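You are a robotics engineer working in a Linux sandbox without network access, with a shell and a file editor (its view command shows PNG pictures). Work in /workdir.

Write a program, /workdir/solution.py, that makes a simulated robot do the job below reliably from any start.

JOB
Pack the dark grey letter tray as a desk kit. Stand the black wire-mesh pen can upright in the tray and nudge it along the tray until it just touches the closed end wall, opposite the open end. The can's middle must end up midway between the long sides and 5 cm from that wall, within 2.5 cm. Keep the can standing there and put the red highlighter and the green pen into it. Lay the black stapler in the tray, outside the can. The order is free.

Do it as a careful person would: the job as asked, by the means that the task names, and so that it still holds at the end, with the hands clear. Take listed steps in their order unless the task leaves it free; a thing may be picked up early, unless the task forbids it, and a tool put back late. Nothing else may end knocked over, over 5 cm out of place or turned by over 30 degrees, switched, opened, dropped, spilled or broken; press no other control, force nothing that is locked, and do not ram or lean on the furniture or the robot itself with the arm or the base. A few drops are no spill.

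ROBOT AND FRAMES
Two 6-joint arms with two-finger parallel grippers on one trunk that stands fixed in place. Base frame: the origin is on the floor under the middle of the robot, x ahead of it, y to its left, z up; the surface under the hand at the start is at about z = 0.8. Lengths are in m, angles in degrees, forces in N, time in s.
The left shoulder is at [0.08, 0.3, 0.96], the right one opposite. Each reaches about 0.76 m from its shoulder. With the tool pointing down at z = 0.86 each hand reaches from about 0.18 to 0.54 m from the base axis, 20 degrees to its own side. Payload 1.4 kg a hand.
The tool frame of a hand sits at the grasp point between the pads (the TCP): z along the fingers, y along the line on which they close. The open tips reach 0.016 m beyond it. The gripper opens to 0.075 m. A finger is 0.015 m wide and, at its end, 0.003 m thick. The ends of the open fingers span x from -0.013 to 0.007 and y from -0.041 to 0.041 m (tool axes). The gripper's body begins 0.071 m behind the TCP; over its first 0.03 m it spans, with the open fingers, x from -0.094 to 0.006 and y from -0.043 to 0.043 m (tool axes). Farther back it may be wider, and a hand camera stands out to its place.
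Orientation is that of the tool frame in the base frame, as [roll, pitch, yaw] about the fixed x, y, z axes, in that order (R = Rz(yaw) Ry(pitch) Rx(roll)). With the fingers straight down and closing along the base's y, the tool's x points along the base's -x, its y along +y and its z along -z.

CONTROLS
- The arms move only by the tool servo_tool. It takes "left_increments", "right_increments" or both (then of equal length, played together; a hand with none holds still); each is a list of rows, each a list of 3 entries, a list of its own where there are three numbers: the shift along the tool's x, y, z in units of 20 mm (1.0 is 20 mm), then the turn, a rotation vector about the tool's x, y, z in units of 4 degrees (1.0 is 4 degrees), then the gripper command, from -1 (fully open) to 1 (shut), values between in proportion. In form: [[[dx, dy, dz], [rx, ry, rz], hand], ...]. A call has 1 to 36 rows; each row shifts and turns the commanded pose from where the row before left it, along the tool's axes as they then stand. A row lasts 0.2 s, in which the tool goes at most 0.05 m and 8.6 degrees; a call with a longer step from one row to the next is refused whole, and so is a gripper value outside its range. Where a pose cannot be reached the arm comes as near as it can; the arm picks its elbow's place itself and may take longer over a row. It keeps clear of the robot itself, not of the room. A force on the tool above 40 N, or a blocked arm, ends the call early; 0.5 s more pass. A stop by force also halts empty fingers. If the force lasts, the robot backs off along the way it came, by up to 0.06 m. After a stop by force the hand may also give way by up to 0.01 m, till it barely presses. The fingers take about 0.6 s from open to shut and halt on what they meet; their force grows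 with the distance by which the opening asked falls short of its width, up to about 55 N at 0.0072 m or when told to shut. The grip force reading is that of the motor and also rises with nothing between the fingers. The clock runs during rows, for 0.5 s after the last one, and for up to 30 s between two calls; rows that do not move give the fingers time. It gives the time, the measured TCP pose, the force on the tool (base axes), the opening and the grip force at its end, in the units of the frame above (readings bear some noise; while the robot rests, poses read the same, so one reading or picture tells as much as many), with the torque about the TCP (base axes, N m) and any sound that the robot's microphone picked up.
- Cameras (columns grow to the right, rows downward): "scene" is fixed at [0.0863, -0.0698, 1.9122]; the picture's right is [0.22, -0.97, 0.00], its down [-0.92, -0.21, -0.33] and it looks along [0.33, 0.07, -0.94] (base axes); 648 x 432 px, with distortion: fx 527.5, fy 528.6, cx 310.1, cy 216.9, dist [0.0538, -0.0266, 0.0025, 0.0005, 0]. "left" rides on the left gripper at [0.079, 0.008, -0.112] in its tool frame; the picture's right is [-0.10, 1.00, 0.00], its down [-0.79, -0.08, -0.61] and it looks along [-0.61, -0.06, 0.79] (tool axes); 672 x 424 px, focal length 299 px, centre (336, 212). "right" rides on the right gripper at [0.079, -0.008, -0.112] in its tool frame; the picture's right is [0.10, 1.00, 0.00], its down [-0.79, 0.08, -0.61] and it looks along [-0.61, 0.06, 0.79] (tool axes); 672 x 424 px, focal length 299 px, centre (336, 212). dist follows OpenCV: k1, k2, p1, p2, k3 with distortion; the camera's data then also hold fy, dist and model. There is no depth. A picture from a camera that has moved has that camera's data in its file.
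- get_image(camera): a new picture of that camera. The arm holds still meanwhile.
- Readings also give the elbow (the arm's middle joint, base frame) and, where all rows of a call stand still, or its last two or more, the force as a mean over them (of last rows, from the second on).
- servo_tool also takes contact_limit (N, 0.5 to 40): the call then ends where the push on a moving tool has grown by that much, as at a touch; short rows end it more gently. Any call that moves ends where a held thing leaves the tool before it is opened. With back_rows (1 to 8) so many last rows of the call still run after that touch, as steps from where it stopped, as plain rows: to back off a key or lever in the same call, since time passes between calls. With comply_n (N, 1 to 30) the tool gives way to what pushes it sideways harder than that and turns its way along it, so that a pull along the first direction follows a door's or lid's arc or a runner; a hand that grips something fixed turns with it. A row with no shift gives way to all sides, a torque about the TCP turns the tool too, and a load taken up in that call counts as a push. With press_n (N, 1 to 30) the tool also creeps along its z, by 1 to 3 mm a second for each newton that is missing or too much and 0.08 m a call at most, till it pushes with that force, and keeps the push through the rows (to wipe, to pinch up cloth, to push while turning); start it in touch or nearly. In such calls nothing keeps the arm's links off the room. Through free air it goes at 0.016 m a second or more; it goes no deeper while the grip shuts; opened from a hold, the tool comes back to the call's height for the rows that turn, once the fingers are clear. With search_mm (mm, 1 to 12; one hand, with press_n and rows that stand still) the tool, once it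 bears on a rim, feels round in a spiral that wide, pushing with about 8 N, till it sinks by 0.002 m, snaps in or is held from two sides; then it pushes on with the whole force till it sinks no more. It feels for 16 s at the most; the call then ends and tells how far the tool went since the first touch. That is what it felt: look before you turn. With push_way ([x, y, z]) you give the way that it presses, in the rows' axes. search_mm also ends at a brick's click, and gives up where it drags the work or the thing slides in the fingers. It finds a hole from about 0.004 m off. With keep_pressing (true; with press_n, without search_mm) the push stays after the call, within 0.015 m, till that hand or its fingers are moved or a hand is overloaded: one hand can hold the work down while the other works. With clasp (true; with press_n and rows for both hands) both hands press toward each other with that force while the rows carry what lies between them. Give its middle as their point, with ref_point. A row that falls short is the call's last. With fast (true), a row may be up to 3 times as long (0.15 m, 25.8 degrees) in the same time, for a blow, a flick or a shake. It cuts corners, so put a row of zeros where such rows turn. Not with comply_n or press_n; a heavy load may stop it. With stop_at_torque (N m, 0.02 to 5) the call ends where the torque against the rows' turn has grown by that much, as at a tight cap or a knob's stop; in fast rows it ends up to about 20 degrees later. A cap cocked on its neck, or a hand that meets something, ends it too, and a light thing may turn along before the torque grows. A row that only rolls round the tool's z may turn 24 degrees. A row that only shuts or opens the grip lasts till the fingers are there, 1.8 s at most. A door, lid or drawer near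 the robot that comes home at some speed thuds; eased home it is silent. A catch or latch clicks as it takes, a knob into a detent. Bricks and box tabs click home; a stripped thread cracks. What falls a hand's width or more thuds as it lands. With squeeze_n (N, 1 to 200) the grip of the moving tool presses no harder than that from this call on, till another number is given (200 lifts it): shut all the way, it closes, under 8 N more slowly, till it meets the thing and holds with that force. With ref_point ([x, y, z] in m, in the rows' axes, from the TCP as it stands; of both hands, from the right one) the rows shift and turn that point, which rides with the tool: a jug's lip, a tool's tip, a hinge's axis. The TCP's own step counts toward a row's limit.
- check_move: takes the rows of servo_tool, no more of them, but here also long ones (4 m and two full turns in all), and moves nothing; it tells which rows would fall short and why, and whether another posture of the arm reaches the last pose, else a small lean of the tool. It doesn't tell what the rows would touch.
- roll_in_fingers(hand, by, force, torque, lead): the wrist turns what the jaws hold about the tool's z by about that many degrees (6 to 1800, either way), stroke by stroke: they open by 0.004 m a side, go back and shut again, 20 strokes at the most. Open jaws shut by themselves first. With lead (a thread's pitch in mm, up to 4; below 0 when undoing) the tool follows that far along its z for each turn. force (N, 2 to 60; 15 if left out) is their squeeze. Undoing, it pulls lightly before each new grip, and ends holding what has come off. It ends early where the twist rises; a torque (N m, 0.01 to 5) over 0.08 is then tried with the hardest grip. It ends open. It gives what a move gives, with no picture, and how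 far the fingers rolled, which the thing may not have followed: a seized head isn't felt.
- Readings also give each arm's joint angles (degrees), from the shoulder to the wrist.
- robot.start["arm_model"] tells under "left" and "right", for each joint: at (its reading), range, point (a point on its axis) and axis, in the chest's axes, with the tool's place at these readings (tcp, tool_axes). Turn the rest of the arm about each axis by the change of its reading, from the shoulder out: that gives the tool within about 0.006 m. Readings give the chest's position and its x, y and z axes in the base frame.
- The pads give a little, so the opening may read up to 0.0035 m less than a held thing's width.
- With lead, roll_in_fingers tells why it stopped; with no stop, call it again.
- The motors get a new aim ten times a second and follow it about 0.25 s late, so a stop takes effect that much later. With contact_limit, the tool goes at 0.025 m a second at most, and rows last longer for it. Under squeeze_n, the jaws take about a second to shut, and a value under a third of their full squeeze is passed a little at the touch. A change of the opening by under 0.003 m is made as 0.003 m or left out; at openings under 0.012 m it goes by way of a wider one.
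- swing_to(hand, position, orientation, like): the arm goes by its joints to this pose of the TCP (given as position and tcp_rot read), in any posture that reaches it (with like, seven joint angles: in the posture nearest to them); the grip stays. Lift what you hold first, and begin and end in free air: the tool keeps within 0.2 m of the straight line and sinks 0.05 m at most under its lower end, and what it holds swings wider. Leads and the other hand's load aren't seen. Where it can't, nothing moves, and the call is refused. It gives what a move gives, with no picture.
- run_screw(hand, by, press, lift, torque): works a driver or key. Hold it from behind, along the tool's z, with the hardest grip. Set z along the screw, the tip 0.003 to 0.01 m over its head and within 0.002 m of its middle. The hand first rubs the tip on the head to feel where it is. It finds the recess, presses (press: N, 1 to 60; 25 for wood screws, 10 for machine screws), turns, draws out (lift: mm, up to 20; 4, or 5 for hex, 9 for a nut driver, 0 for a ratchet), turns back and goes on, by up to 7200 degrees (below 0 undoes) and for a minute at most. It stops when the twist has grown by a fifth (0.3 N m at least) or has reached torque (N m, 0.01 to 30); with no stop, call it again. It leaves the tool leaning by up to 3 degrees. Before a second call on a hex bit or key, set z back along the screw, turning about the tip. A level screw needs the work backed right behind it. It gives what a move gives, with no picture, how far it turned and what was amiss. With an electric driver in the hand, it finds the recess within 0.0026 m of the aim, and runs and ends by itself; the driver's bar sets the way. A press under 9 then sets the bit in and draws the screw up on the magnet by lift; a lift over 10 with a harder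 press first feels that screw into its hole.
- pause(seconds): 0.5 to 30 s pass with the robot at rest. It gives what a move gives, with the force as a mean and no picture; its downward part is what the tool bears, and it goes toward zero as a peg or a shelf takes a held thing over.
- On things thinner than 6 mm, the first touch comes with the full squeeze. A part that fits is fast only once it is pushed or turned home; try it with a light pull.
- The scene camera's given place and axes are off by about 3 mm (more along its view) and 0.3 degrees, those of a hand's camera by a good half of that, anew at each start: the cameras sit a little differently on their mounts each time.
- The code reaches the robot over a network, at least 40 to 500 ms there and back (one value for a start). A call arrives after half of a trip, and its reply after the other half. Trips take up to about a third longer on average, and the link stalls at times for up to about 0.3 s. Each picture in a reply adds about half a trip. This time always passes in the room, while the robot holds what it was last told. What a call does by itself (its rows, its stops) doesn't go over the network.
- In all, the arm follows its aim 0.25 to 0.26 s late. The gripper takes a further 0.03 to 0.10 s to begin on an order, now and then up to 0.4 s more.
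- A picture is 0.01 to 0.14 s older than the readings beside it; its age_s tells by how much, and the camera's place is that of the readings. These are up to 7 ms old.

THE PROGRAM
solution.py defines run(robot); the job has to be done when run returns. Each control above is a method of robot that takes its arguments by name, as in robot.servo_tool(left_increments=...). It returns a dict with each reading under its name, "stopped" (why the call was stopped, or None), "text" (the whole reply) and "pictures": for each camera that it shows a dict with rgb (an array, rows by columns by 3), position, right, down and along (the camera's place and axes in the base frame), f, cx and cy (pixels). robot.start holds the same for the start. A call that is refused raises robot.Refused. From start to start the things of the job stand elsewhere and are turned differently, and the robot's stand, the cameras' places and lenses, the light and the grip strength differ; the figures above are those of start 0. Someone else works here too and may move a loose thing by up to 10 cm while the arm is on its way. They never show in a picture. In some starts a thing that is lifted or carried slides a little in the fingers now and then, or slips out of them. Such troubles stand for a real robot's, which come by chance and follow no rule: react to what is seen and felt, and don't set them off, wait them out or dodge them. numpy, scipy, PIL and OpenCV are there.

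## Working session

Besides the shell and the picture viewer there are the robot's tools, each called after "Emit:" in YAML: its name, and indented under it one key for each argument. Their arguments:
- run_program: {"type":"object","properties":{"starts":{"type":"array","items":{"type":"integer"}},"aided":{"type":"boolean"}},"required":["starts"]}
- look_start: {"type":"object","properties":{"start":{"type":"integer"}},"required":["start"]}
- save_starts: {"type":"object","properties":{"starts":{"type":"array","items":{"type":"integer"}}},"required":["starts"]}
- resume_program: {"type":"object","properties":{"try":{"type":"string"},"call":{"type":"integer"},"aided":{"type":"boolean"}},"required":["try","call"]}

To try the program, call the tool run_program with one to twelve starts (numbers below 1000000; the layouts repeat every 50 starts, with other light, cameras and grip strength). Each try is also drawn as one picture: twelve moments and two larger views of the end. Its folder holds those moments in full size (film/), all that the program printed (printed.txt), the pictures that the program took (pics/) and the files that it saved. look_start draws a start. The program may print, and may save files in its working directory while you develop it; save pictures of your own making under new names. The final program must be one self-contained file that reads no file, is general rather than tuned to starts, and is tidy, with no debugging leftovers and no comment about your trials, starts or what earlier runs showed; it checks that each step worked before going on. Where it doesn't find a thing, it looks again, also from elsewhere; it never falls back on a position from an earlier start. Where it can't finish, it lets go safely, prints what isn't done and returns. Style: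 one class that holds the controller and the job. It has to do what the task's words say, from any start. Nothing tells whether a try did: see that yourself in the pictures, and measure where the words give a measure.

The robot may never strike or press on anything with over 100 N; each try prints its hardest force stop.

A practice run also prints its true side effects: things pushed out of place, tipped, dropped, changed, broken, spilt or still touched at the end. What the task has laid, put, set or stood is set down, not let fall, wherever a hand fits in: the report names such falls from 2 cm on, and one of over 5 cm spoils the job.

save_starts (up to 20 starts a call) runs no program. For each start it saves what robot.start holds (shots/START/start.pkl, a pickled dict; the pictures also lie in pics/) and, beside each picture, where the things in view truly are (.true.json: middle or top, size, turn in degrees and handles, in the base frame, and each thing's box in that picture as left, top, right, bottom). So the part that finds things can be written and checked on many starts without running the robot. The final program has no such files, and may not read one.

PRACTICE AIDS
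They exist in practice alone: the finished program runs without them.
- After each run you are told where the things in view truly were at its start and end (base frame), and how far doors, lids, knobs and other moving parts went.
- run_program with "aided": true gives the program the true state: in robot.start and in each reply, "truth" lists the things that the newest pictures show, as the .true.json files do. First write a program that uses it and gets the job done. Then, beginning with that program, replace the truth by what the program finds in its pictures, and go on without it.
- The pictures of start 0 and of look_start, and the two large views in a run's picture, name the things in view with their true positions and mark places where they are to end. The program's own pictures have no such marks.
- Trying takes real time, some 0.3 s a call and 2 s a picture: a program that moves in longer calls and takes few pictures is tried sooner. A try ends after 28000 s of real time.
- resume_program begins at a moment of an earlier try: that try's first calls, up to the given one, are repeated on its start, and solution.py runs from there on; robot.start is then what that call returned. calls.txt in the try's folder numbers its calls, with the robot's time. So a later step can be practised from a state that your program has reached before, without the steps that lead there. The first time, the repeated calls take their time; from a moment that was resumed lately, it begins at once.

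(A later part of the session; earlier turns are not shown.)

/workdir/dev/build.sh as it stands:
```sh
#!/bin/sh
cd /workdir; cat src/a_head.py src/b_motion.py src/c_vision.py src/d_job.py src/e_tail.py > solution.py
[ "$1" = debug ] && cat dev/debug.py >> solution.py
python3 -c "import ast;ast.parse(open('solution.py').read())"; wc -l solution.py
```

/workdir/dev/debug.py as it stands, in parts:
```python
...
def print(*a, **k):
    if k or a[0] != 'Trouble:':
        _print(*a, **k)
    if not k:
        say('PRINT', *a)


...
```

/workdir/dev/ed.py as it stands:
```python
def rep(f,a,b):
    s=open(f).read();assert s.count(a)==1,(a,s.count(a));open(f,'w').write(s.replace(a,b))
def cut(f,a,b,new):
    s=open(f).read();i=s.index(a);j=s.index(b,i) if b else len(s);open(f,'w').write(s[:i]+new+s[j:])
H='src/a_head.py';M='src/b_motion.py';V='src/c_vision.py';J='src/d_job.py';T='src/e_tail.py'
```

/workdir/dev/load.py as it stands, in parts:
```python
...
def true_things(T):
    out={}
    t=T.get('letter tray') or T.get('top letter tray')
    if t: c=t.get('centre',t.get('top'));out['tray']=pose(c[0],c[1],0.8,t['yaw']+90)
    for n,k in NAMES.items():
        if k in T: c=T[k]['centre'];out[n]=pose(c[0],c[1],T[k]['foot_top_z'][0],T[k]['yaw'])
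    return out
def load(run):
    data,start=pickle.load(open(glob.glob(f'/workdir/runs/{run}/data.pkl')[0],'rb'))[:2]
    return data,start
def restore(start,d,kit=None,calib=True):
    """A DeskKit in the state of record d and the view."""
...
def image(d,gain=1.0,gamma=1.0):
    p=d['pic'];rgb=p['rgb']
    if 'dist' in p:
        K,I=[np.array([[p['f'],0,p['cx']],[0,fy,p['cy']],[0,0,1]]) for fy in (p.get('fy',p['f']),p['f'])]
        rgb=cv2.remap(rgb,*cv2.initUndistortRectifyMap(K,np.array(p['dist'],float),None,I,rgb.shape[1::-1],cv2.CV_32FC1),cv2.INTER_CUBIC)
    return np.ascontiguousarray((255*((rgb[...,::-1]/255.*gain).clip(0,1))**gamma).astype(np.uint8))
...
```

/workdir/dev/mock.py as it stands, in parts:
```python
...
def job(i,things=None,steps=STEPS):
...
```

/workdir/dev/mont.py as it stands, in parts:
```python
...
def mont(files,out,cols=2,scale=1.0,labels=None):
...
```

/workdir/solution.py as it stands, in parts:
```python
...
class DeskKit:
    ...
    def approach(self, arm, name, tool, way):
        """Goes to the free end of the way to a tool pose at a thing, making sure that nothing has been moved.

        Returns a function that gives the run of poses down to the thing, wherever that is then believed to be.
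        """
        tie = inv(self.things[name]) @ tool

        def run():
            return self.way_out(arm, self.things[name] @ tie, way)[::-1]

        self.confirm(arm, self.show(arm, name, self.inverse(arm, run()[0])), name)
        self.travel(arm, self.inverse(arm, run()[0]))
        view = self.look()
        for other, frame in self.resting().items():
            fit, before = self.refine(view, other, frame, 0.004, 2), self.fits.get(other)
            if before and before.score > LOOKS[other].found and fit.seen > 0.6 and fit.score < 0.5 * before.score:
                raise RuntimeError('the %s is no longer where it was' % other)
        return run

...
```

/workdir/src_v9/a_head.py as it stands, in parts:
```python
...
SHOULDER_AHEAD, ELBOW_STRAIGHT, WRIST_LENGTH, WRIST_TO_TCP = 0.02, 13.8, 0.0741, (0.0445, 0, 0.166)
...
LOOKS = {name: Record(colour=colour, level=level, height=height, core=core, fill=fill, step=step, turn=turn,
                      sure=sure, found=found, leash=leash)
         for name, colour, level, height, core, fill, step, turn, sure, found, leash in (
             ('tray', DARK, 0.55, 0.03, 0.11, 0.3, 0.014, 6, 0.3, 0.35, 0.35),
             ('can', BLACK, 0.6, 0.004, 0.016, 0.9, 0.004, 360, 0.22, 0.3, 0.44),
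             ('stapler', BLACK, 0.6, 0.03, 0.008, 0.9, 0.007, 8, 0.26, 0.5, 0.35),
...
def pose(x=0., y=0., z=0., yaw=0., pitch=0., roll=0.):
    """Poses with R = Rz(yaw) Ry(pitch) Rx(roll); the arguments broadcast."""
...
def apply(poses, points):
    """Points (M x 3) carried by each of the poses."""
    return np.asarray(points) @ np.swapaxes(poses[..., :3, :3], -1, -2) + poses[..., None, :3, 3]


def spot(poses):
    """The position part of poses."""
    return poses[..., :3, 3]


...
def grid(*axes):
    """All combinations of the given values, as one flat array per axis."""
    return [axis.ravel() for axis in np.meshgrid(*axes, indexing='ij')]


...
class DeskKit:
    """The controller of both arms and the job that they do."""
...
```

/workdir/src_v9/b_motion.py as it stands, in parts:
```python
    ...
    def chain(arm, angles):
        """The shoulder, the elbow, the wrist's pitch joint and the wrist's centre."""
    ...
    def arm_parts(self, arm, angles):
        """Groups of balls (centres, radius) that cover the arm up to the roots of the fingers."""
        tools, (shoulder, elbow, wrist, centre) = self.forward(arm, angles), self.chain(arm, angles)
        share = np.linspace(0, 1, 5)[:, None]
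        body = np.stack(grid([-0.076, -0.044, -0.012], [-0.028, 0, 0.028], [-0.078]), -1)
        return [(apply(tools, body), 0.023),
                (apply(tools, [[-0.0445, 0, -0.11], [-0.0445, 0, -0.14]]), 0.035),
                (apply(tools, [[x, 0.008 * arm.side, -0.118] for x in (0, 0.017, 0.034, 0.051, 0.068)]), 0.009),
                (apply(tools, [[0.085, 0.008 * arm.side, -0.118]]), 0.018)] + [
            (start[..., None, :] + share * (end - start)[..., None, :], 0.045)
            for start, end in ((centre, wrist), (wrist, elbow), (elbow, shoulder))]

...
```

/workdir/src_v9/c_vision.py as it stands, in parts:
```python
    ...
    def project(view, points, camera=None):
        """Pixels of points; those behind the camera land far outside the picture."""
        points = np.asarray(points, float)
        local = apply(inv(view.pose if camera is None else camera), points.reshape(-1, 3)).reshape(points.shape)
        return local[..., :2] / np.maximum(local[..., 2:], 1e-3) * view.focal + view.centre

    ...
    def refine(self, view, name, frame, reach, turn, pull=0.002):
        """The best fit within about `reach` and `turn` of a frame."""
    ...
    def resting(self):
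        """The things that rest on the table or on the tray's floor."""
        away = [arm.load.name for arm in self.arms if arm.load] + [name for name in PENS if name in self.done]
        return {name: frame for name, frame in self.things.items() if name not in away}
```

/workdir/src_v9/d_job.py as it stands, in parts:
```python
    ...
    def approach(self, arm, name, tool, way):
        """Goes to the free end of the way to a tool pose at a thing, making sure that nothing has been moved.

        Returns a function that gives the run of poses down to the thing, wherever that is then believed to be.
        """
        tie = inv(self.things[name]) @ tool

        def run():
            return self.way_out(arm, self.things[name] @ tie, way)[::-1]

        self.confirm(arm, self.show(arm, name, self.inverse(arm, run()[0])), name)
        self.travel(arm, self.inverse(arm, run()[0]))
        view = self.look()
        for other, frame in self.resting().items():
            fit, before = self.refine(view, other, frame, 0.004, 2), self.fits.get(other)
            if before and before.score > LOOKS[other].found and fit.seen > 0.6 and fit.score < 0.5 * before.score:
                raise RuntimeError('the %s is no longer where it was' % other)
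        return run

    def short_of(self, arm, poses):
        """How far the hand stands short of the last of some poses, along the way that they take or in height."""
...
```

```bash
cd /workdir && export OMP_NUM_THREADS=1 OPENBLAS_NUM_THREADS=1 && cat > dev/w1.py <<'E'
import sys;sys.path.insert(0,'/workdir/dev')
from load import *
import os
recs=[]
for run in sorted(glob.glob('/workdir/runs/029_*'))+sorted(glob.glob('/workdir/runs/031_*'))+sorted(glob.glob('/workdir/runs/026_*')):
    if not os.path.exists(run+'/data.pkl'): continue
    data,start=load(os.path.basename(run));last=None
    for d in data:
        if d['cam']!='scene': continue
        if d['tag']=='survey': last=d
        if d['tag']=='approach' and last is not None: recs.append((os.path.basename(run),start,last,d))
print(len(recs))
pickle.dump(recs,open('/workdir/v/appr.pkl','wb'))
ims=[];lab=[]
for run,start,last,d in recs[::max(1,len(recs)//12)][:12]:
    s,_,view=restore(start,d)
    im=cv2.resize(image(d),None,fx=2,fy=2,interpolation=cv2.INTER_CUBIC)
    m=cv2.resize(view.hidden,None,fx=2,fy=2,interpolation=cv2.INTER_NEAREST)
    cs,_=cv2.findContours(m,cv2.RETR_EXTERNAL,cv2.CHAIN_APPROX_NONE);cv2.drawContours(im,cs,-1,(0,255,0),1)
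    a=max(s.arms,key=lambda a:np.abs(a.angles-a.rest).max())
    c=(2*s.project(view,s.chain(a,a.angles)[-1])).astype(int)
    im=np.pad(im,((220,220),(220,220),(0,0)))[c[1]:c[1]+440,c[0]:c[0]+440].copy()
    ims.append(im);lab.append('%s %s %s'%(run[-3:],a.name,a.angles.round().astype(int)))
mont(ims,'/workdir/v/fa.png',4,1,lab)
E
python3 dev/w1.py
```

```text
345
```

View /workdir/v/fa.png

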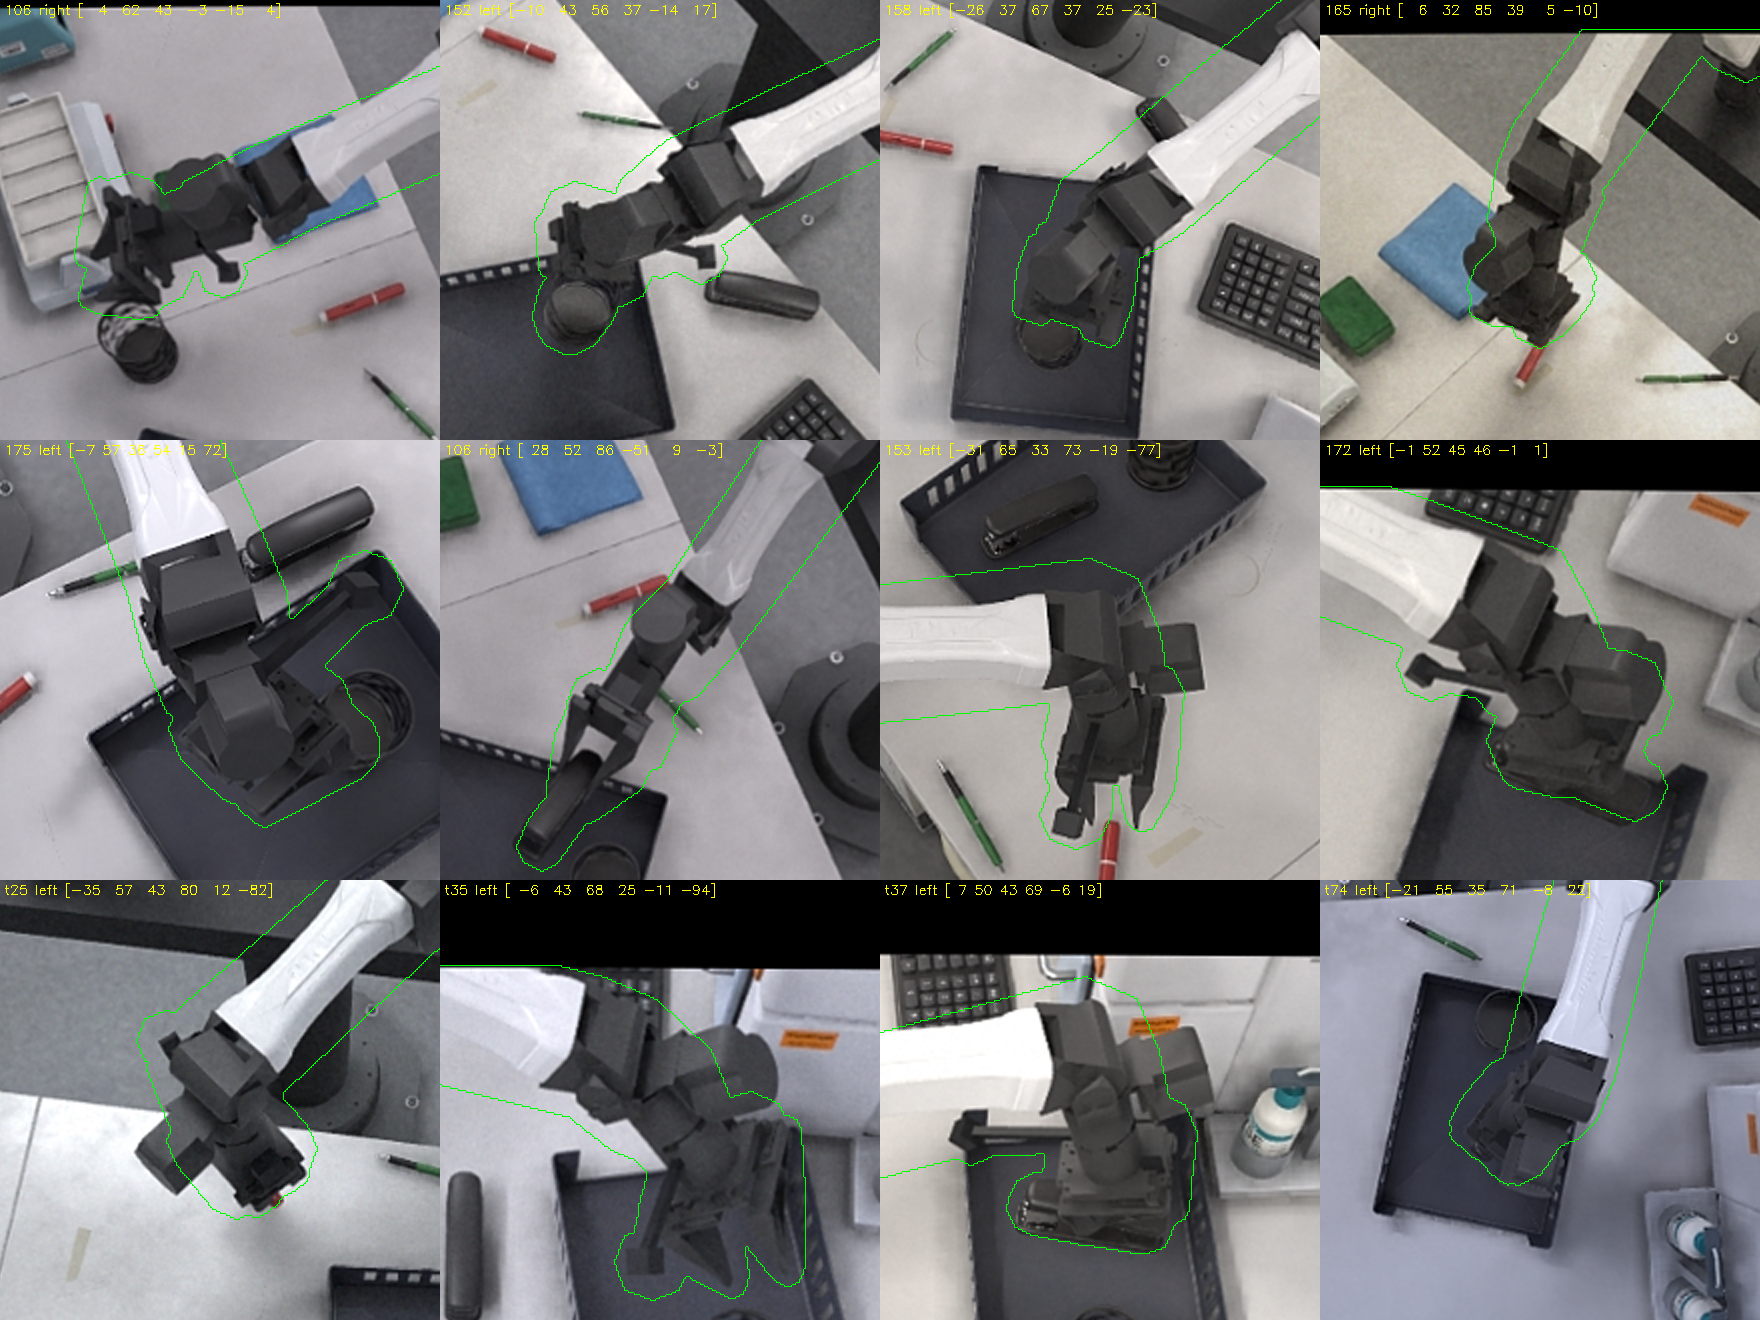

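```bash
cd /workdir && export OMP_NUM_THREADS=1 OPENBLAS_NUM_THREADS=1 && cat > dev/w2.py <<'E'
import sys;sys.path.insert(0,'/workdir/dev')
from load import *
recs=pickle.load(open('/workdir/v/appr.pkl','rb'))
ax=np.arange(-0.12,0.1201,0.004)
G=np.stack(np.meshgrid(ax,ax,ax,indexing='ij'),-1).reshape(-1,3)
free=np.zeros(len(G));n=np.zeros(len(G))
for run,start,last,d in recs:
    s,_,view=restore(start,d)
    a=max(s.arms,key=lambda a:np.abs(a.angles-a.rest).max())
    az,sh,el,pi,sw,ro=a.angles
    F=pose(*s.chain(a,a.angles)[-1],az,sh+el+pi-180)
    px=s.project(view,apply(F,G)).round().astype(int)
    A,B=image(d).astype(float).mean(2),image(last).astype(float).mean(2)
    ok=(px>=0).all(1)&(px[:,0]<A.shape[1])&(px[:,1]<A.shape[0])
    x,y=px[ok].T
    back=B[y,x]>110
    idx=np.flatnonzero(ok)[back]
    n[idx]+=1;free[idx]+=(A[y,x][back]>0.6*B[y,x][back])
P=(free/np.maximum(n,1)).reshape(len(ax),len(ax),len(ax))
np.save('/workdir/v/carve.npy',P)
for th in (0.02,0.05):
    occ=P<th
    print('th',th)
    for k in range(0,len(ax),3):
        if occ[:,:,k].any():
            i,j=np.nonzero(occ[:,:,k]);print('z %.3f x %.3f..%.3f y %.3f..%.3f'%(ax[k],ax[i.min()],ax[i.max()],ax[j.min()],ax[j.max()]))
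ims=[cv2.applyColorMap((255*np.clip(P.min(k).T[::-1]/0.3,0,1)).astype(np.uint8),cv2.COLORMAP_JET) for k in (1,0,2)]
mont([cv2.resize(i,None,fx=8,fy=8,interpolation=cv2.INTER_NEAREST) for i in ims],'/workdir/v/fa.png',3,1,['x-z','y-z','x-y'])
E
python3 dev/w2.py
```

```text
th 0.02
z -0.024 x 0.024..0.080 y -0.012..0.012
z -0.012 x 0.012..0.084 y -0.016..0.016
z 0.000 x 0.012..0.084 y -0.016..0.016
z 0.012 x 0.008..0.084 y -0.016..0.020
z 0.024 x 0.020..0.032 y 0.000..0.004
z 0.036 x 0.008..0.036 y -0.016..0.016
z 0.048 x 0.008..0.024 y -0.028..0.024
z 0.060 x 0.008..0.032 y -0.028..0.028
th 0.05
z -0.048 x 0.012..0.020 y -0.016..0.012
z -0.036 x 0.008..0.072 y -0.020..0.016
z -0.024 x 0.004..0.084 y -0.016..0.024
z -0.012 x 0.004..0.088 y -0.020..0.024
z 0.000 x 0.004..0.088 y -0.020..0.024
z 0.012 x 0.000..0.088 y -0.020..0.024
z 0.024 x 0.000..0.088 y -0.020..0.020
z 0.036 x 0.000..0.052 y -0.020..0.020
z 0.048 x -0.004..0.052 y -0.032..0.032
z 0.060 x -0.008..0.056 y -0.032..0.032
z 0.072 x -0.004..0.040 y -0.028..0.032
z 0.084 x 0.020..0.024 y 0.020..0.020
```

View /workdir/v/fa.png

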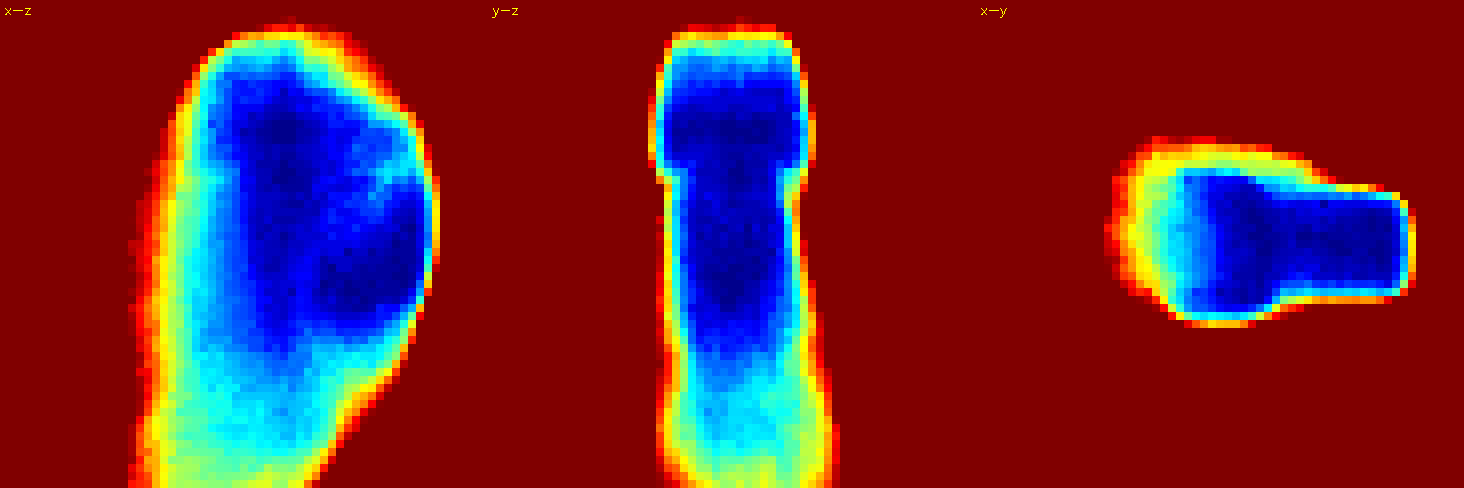

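```bash
cd /workdir && export OMP_NUM_THREADS=1 OPENBLAS_NUM_THREADS=1 && cat > dev/w3.py <<'E'
import sys;sys.path.insert(0,'/workdir/dev')
from load import *
recs=pickle.load(open('/workdir/v/appr.pkl','rb'))
out=[]
for run,start,last,d in recs:
    s0,_,v0=restore(start,last)
    s,_,view=restore(start,d)
    T0,T=true_things(last['truth']),true_things(d['truth'])
    s0.things=dict(s.things);s0.done=set(s.done)
    for n,f in s.resting().items():
        b=s0.refine(v0,n,f,0.004,2);fit=s.refine(view,n,f,0.004,2)
        moved=norm((spot(T[n])-spot(T0[n]))[:2]) if n in T and n in T0 else -1
        if b.score>LOOKS[n].found and fit.seen>0.6: out.append((fit.score/b.score,run,d['call'],n,round(fit.seen,2),round(moved*1e3)))
out.sort()
print(len(out))
for o in out[:22]: print('%.2f'%o[0],*o[1:])
E
python3 dev/w3.py > v/w3_old.txt
python3 - <<'E'
import sys;sys.path.insert(0,'dev')
from ed import *
rep(M,"""        body = np.stack(grid([-0.076, -0.044, -0.012], [-0.028, 0, 0.028], [-0.078]), -1)
        return [(apply(tools, body), 0.023),
""","""        body = np.stack(grid([-0.076, -0.044, -0.012], [-0.028, 0, 0.028], [-0.078]), -1)
        swing_motor = apply(tools @ pose(*np.negative(WRIST_TO_TCP), -angles[..., 5]), [[-0.06, 0, 0]])
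        return [(apply(tools, body), 0.023), (swing_motor, 0.036),
""")
rep(J,"""            fit, before = self.refine(view, other, frame, 0.004, 2), self.fits.get(other)
            if before and before.score > LOOKS[other].found and fit.seen > 0.6 and fit.score < 0.5 * before.score:
                raise RuntimeError('the %s is no longer where it was' % other)
""","""            fit, before = self.refine(view, other, frame, 0.004, 2), self.fits.get(other)
            gone = before and before.score > LOOKS[other].found and fit.seen > 0.6 and fit.score < 0.5 * before.score
            if gone and self.tries['stop', other] < 3:
                self.tries['stop', other] += 1
                raise RuntimeError('the %s is no longer where it was' % other)
""")
E
python3 dev/w3.py > v/w3_new.txt; paste v/w3_old.txt v/w3_new.txt; python3 dev/w1.py
```

```text
1207	1206
0.77 026_start78 182 pen 0.92 0	0.84 029_start182 123 tray 0.72 0
0.84 029_start182 123 tray 0.72 0	0.85 026_start36 128 can 1.0 0
0.85 026_start36 128 can 1.0 0	0.85 026_start25 250 can 0.79 0
0.85 026_start25 250 can 0.79 0	0.86 031_start156 226 can 0.94 0
0.85 026_start34 41 tray 0.78 0	0.87 026_start78 160 can 1.0 0
0.86 031_start156 226 can 0.94 0	0.87 029_start165 65 pen 0.75 0
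0.87 026_start78 160 can 1.0 0	0.88 029_start182 86 tray 0.73 0
0.88 029_start182 86 tray 0.73 0	0.88 026_start77 42 pen 0.78 0
0.88 026_start77 42 pen 0.78 0	0.89 029_start165 90 can 1.0 0
0.89 029_start165 65 pen 0.81 0	0.89 029_start152 236 can 1.0 0
0.89 029_start165 90 can 1.0 0	0.89 029_start182 42 tray 0.78 0
0.89 029_start152 236 can 1.0 0	0.89 026_start39 100 can 1.0 0
0.89 029_start182 42 tray 0.78 0	0.89 026_start77 63 can 0.75 0
0.89 026_start39 100 can 1.0 0	0.89 029_start175 28 pen 0.78 0
0.89 026_start77 63 can 0.75 0	0.89 029_start175 146 pen 0.78 0
0.89 029_start175 28 pen 0.78 0	0.89 031_start106 284 can 1.0 0
0.89 029_start175 146 pen 0.78 0	0.89 029_start113 218 pen 0.69 0
0.89 031_start106 284 can 1.0 0	0.90 031_start172 141 can 0.99 0
0.89 029_start113 218 pen 0.69 0	0.90 029_start182 63 can 0.81 0
0.90 031_start172 141 can 0.99 0	0.90 026_start25 28 stapler 1.0 0
0.90 029_start182 63 can 0.81 0	0.90 031_start172 199 can 0.69 0
0.90 026_start25 28 stapler 1.0 0	0.90 026_start35 156 tray 0.72 0
345
```

View /workdir/v/fa.png

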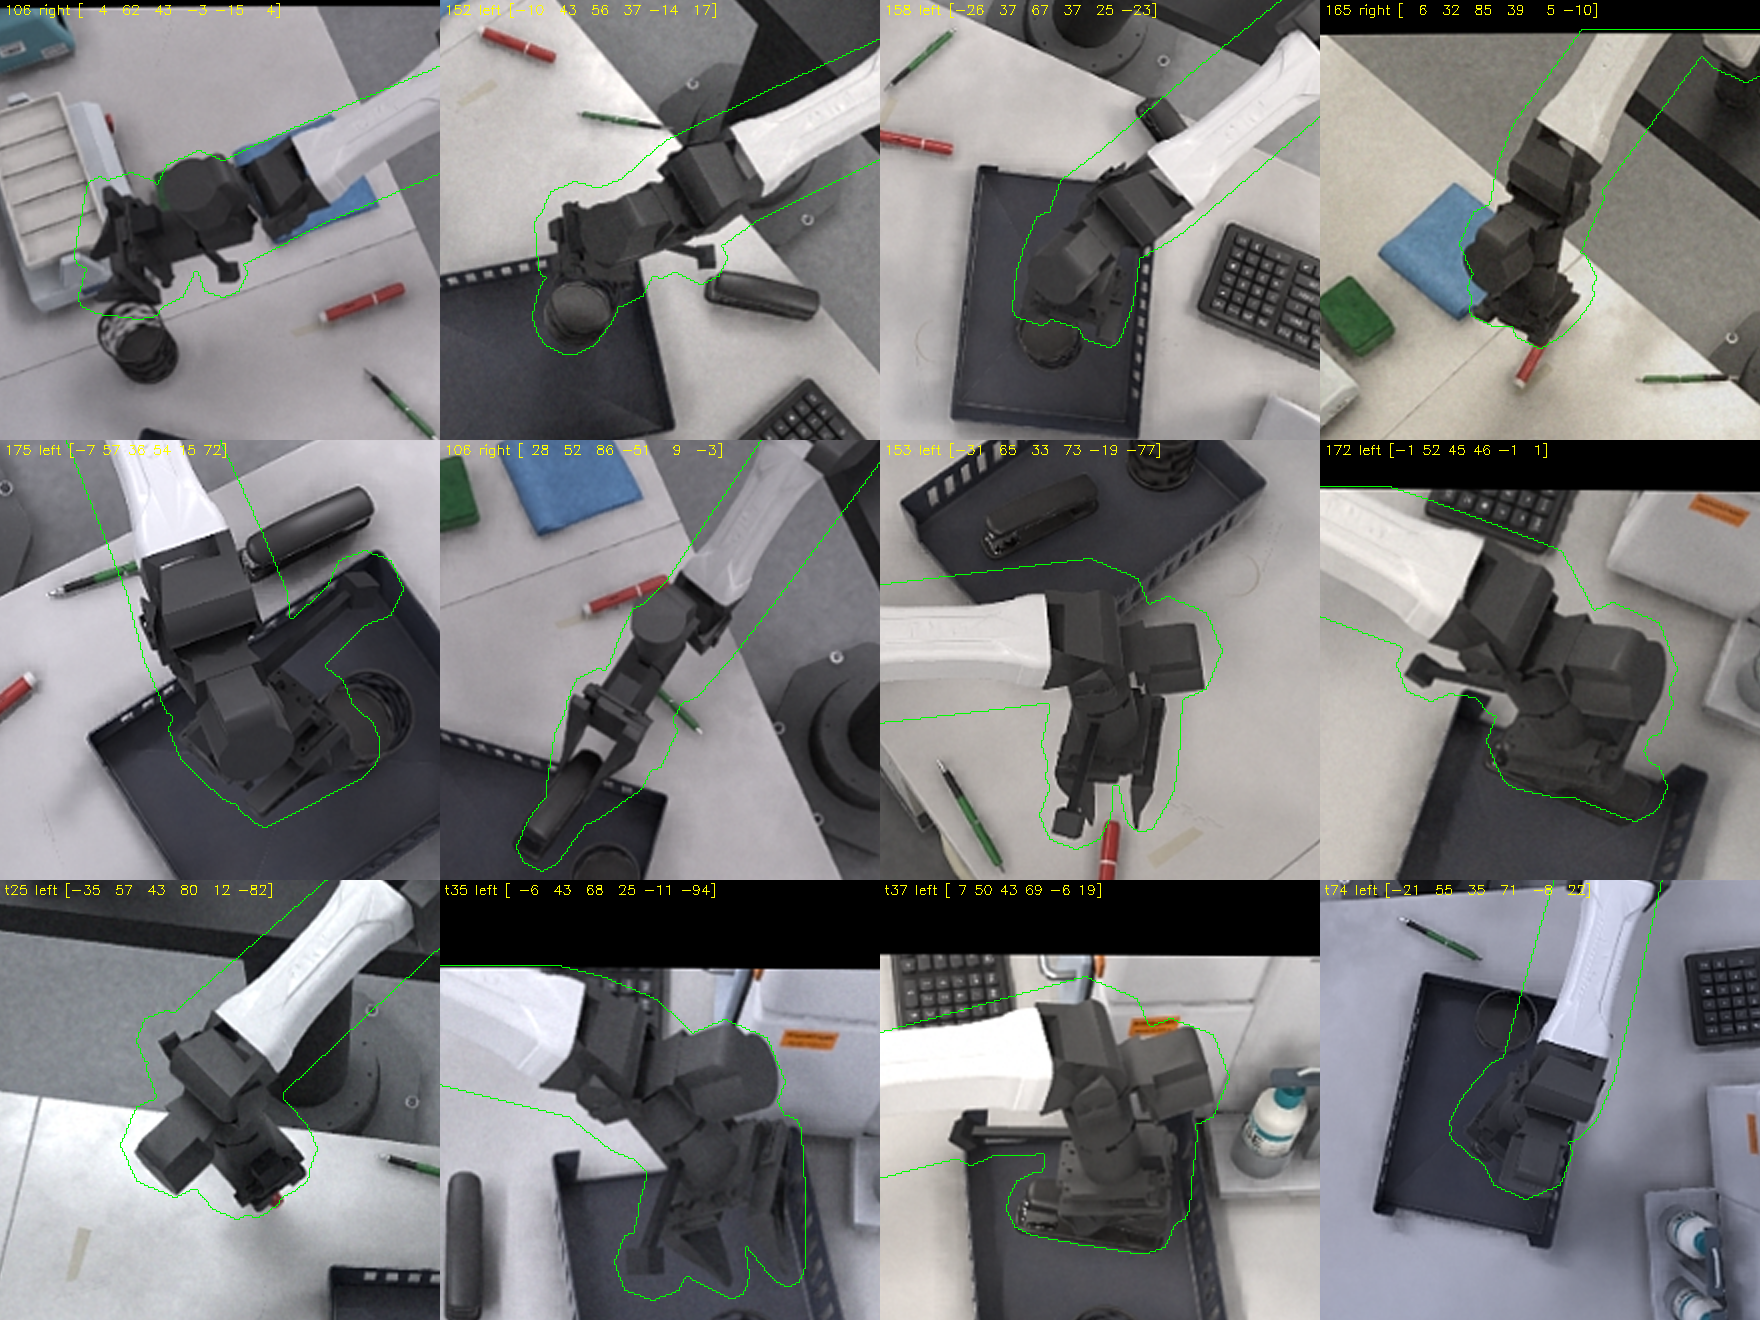

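```bash
cd /workdir && export OMP_NUM_THREADS=1 OPENBLAS_NUM_THREADS=1 && nproc && cat dev/tab.py && cat > dev/w4.py <<'E'
import sys,os;sys.path.insert(0,'/workdir/dev')
import mock
from mock import *
if os.environ.get('OLD'):
    keep=DeskKit.arm_parts
    DeskKit.arm_parts=lambda s,arm,angles:[p for i,p in enumerate(keep(s,arm,angles)) if i!=1]
for i in map(int,sys.argv[1:]): job(i)
E
N=$(nproc); (seq 0 39 | timeout 560 xargs -P $N -n 1 python3 dev/w4.py > v/w4_new.txt 2>&1); sort -n v/w4_new.txt
```

```text
1
import json,pickle,numpy as np,glob
def truth(i):
    T={}
    for c in ('scene','left','right'):
        for t in json.load(open(f'/workdir/shots/{i}/pics/000_{c}.true.json'))['things']:
            T.setdefault(t['name'],t)
    return T
def start(i): return pickle.load(open(f'/workdir/shots/{i}/start.pkl','rb'))
if __name__=='__main__':
  names=set()
  for i in range(40):
    T=truth(i); names|=set(T)
    s=start(i)
    o=f'{i:2d} '
    for n in ('top letter tray','pen pot','highlighter','pen','stapler','keyboard','tube rocker'):
        if n in T: t=T[n]; o+=f"{n[:4]} {t['centre'][0]:.3f},{t['centre'][1]:+.3f},{t['yaw']:+4.0f} | "
        else: o+=n[:4]+' ------------------ | '
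    p=s['pictures']['scene']
    print(o,np.round(p['position'],2),p['f'],p['rgb'].shape[:2])
  print(names)
  for n in ('top letter tray','pen pot','highlighter','pen','stapler'):
    print(n,set((tuple(truth(i)[n]['size']),tuple(truth(i)[n]['foot_top_z'])) for i in range(40) if n in truth(i)))
 0 |can r1.5(28) L0 l0.0(28) L0 g42 r41|nudge l0.6|sta l0.4(20,0) L1 g37 r20|hig r3.5(0) l1.9(24) g11 r61|pen l0.5(24) g21 r52 t36
 1 |can r0.7(48) L0 g22 r15|nudge l1.5|sta l3.0(44,-12) L2 g17 r8|hig r1.7(8) g11 r38|pen l0.6(7) g20 r16 t24
 2 |can r2.4(48) L0 l0.3(40) L0 g27 r13|nudge l1.6|sta l4.5(57,-26) L0 g15 r10|hig r3.5(12) l1.8(25) g15 r58|pen r1.9(16) g14 r9 t29
 3 |can l1.6(60) L0 g44 r35|nudge l1.1|sta l0.3(30,0) L0 g35 r41|hig l2.4(21) g12 r13|pen l0.3(8) g20 r41 t19
 4 |can r2.2(36) L0 l0.5(48) L0 g33 r15|nudge l2.3|sta l5.7(57,15) L6 g10 r4|hig r3.1(0) l1.6(16) g13 r53|pen l0.1(8) g21 r41 t32
 5 |can r1.1(52) L4 g25 r13|nudge l0.9|sta l1.3(38,-12) L0 g22 r14|hig l2.3(28) g15 r58|pen l0.3(8) g19 r45 t20
 6 |can r4.0 DRAWN [ 0.69  -0.269] r1.7(56) L4 g18 r13|nudge r2.7|sta r7.5(53,0) L10 g8 r3|hig r3.3(24) l1.5(16) g14 r50|pen r1.8(16) g17 r16 t30
 7 |can l1.7(60) L0 g44 r27|nudge l0.9|sta l1.2(30,-12) L1 g24 r35|hig l1.8(16) g12 r53|pen l0.4(24) g20 r55 t19
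 8 |can r2.8(56) L8 g46 r5|nudge l0.7|sta l0.4(20,0) L0 g30 r40|hig r3.1(0) l1.5(24) g14 r56|pen r0.6(8) g16 r6 t28
 9 |can r3.4(36) L0 l2.2(60) L4 g18 r13|nudge l3.2|sta l6.7(53,-26) L5 g8 r3|hig r3.9(17) g7 r9|pen l2.1(12) r0.4(0) g19 r13 t33
10 |can r0.7(48) L0 g22 r7|nudge l0.5|sta l0.6(20,0) L0 g23 r14|hig r3.0(16) g7 r23|pen r0.4(24) g20 r30 t28
11 |can r2.4(36) L0 l0.7(52) L0 g45 r14|nudge l1.1|sta l0.5(20,0) L0 g37 r13|hig l2.4(16) g12 r20|pen l1.3(12) g13 r42 t27
12 |can r2.2(56) L4 g21 r5|nudge r1.4|sta l0.6(38,-0) L1 g38 r32|hig r2.3(8) g10 r6|pen r0.8(7) g18 r36 t23
13 |can l0.5(48) L0 g27 r44|nudge l1.7|sta l2.3(49,15) L5 g18 r9|hig r1.8(16) g13 r55|pen l0.2(0) g20 r16 t22
14 |can l0.2(36) L0 g42 r47|nudge l0.7|sta l0.6(20,0) L1 g25 r11|hig l2.0(25) g12 r66|pen l0.5(16) g20 r58 t18
15 |can r2.2(60) L4 g30 r10|nudge l1.1|sta r2.2(53,-12) L2 g19 r9|hig r3.4(12) l1.8(24) g13 r64|pen r1.6(24) g16 r14 t24
16 |can r0.4(44) L0 g25 r16|nudge l0.8|sta l0.2(20,0) L0 g38 r40|hig r2.2(8) g9 r46|pen r0.3(24) g20 r56 t25
17 |can r0.6(44) L0 g25 r15|nudge l1.2|sta l0.9(38,0) L0 g22 r16|hig r1.6(16) g12 r50|pen l0.8(17) g21 r28 t24
18 |can r3.2(52) L0 l0.7(52) L0 g45 r14|nudge l1.0|sta l1.6(20,-26) L0 g26 r34|hig r3.6(0) l1.9(24) g14 r18|pen r2.3(24) l0.2(8) g20 r48 t35
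```

```bash
cd /workdir && pgrep -af w4.py; wc -l v/w4_new.txt; grep -c -E "FAIL|LOOP" v/w4_new.txt; diff -r src src_v9; cmp solution.py solution_032.py && echo "solution.py is still the tested build"
```

```text
19 v/w4_new.txt
0
diff -r src/b_motion.py src_v9/b_motion.py
220,221c220
<         swing_motor = apply(tools @ pose(*np.negative(WRIST_TO_TCP), -angles[..., 5]), [[-0.06, 0, 0]])
<         return [(apply(tools, body), 0.023), (swing_motor, 0.036),
---
>         return [(apply(tools, body), 0.023),
diff -r src/d_job.py src_v9/d_job.py
193,195c193
<             gone = before and before.score > LOOKS[other].found and fit.seen > 0.6 and fit.score < 0.5 * before.score
<             if gone and self.tries['stop', other] < 3:
<                 self.tries['stop', other] += 1
---
>             if before and before.score > LOOKS[other].found and fit.seen > 0.6 and fit.score < 0.5 * before.score:
solution.py is still the tested build
```

```bash
cd /workdir && export OMP_NUM_THREADS=1 OPENBLAS_NUM_THREADS=1 && python3 dev/w4.py $(seq 19 39) > v/w4_new2.txt 2>&1; cat v/w4_new2.txt
```

```text
19 |can r0.4(44) L0 g27 r15|nudge l0.5|sta l0.2(20,0) L0 g32 r40|hig r3.1(0) r1.4(24) g14 r38|pen l1.9(12) r0.3(24) g21 r55 t36
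20 |can l0.3(40) L0 g35 r70|nudge l0.6|sta l2.2(0,15) L1 g24 r23|hig r1.9(11) g11 r47|pen r0.2(8) g21 r46 t21
21 |can r1.4(56) L4 g39 r11|nudge l0.9|sta l2.6(44,15) L3 g20 r9|hig l2.2(21) g14 r47|pen l0.3(0) g20 r19 t19
22 |can r3.3(56) L0 l0.7(48) L0 g20 r15|nudge l0.8|sta l1.3(30,-12) L2 g24 r12|hig l2.9(28) g13 r45|pen l0.5(24) g20 r55 t24
23 |can l0.6(48) L0 g28 r60|nudge l0.7|sta l0.4(20,0) L0 g37 r38|hig r3.1(0) l1.6(24) g15 r65|pen l0.1(8) g20 r45 t27
24 |can r0.1(36) L0 g42 r42|nudge r0.6|sta l0.3(20,-0) L0 g24 r29|hig r2.4(11) g10 r33|pen l0.2(8) g20 r9 t26
25 |can l0.4(44) L0 g28 r46|nudge l0.6|sta l5.5(20,-12) L5 g26 r10|hig l3.7(12) l2.0(24) g11 r69|pen l0.3(16) g19 r57 t22
26 |can r0.9(44) L4 g21 r8|nudge r0.9|sta l0.7(38,-0) L1 g27 r13|hig r1.5(16) g12 r38|pen r1.5(0) g12 r48 t21
27 |can l0.7(48) L0 g20 r72|nudge l0.5|sta l0.8(30,-0) L0 g23 r13|hig l2.0(24) g11 r66|pen l4.3(14) l0.4(24) g20 r58 t24
28 |can r0.0(24) L0 g40 r42|nudge r0.4|sta r0.2(20,0) L1 g25 r36|hig r1.9(8) g10 r19|pen r3.0(28) g21 r29 t27
29 |can r0.6(44) L0 g41 r11|nudge l1.0|sta l1.2(44,-0) L1 g21 r28|hig r1.4(16) g13 r50|pen r0.1(8) g21 r42 t21
30 |can r0.6(48) L0 g25 r13|nudge l0.9|sta l3.1(30,15) L3 g20 r8|hig r3.0(0) r1.4(16) g13 r49|pen l0.8(11) g20 r27 t27
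31 |can r0.4(44) L0 g24 r10|nudge l0.8|sta l1.0(30,-12) L1 g23 r12|hig r1.3(24) g14 r64|pen r0.3(16) g20 r57 t21
32 |can l2.5 DRAWN [ 0.563 -0.048] l0.4(40) L0 g43 r15|nudge l1.6|sta l3.8(53,0) L4 g17 r7|hig r1.6(16) g13 r36|pen l1.0(17) g20 r48 t25
33 |can l1.2(52) L4 g20 r68|nudge l0.7|sta l0.7(30,-0) L1 g21 r35|hig r2.0(24) g12 r6|pen l0.4(24) g21 r65 t19
34 |can r0.3(40) L0 g37 r17|nudge l0.5|sta l0.4(20,-0) L1 g25 r21|hig r1.4(24) g15 r55|pen r0.3(16) g20 r53 t27
35 |can l1.2(56) L0 g29 r59|nudge l0.8|sta l0.5(20,0) L0 g24 r14|hig l2.3(21) g14 r57|pen r0.3(8) g19 r53 t21
36 |can r2.4(44) L0 l0.6(48) L0 g45 r10|nudge l1.0|sta l0.7(20,15) L1 g38 r12|hig l3.1(12) l1.5(16) g12 r25|pen l0.1(8) g21 r53 t31
37 |can l0.0(24) L0 g42 r38|nudge l0.5|sta l0.2(20,0) L1 g36 r38|hig r1.6(8) g11 r12|pen l0.3(24) g21 r47 t23
38 |can l0.7(52) L0 g35 r54|nudge l0.8|sta l0.8(20,15) L0 g24 r10|hig r1.4(24) g14 r27|pen l0.4(24) g20 r64 t21
39 |can l0.1(32) L0 g44 r12|nudge l0.7|sta l0.6(30,0) L0 g22 r34|hig l1.6(16) g13 r44|pen l1.9(7) g20 r29 t17
```

```bash
cd /workdir && python3 - <<'E'
import sys;sys.path.insert(0,'dev')
from ed import *
rep(J,"""        Returns a function that gives the run of poses down to the thing, wherever that is then believed to be.
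""","""        Returns a function that gives the run of poses down to the thing, wherever that is then believed to be.
        The scene camera may stop the work only a few times per thing, as a half-covered one can look as if it had gone.
""")
E
sh dev/build.sh && awk 'length>120{print FILENAME": "FNR" "length}' solution.py; python3 -m pyflakes solution.py 2>&1 | head; grep -n -i -E "debug|truth|pickle|open\(|start [0-9]|trial" solution.py; diff solution.py solution_032.py; ls runs | sed 's/.*start//' | sort -n | uniq | awk '$1>=400' | head
```

```text
1603 solution.py
python3.13: No module named pyflakes
378,379c378
<         swing_motor = apply(tools @ pose(*np.negative(WRIST_TO_TCP), -angles[..., 5]), [[-0.06, 0, 0]])
<         return [(apply(tools, body), 0.023), (swing_motor, 0.036),
---
>         return [(apply(tools, body), 0.023),
1165d1163
<         The scene camera may stop the work only a few times per thing, as a half-covered one can look as if it had gone.
1177,1179c1175
<             gone = before and before.score > LOOKS[other].found and fit.seen > 0.6 and fit.score < 0.5 * before.score
<             if gone and self.tries['stop', other] < 3:
<                 self.tries['stop', other] += 1
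---
>             if before and before.score > LOOKS[other].found and fit.seen > 0.6 and fit.score < 0.5 * before.score:
```

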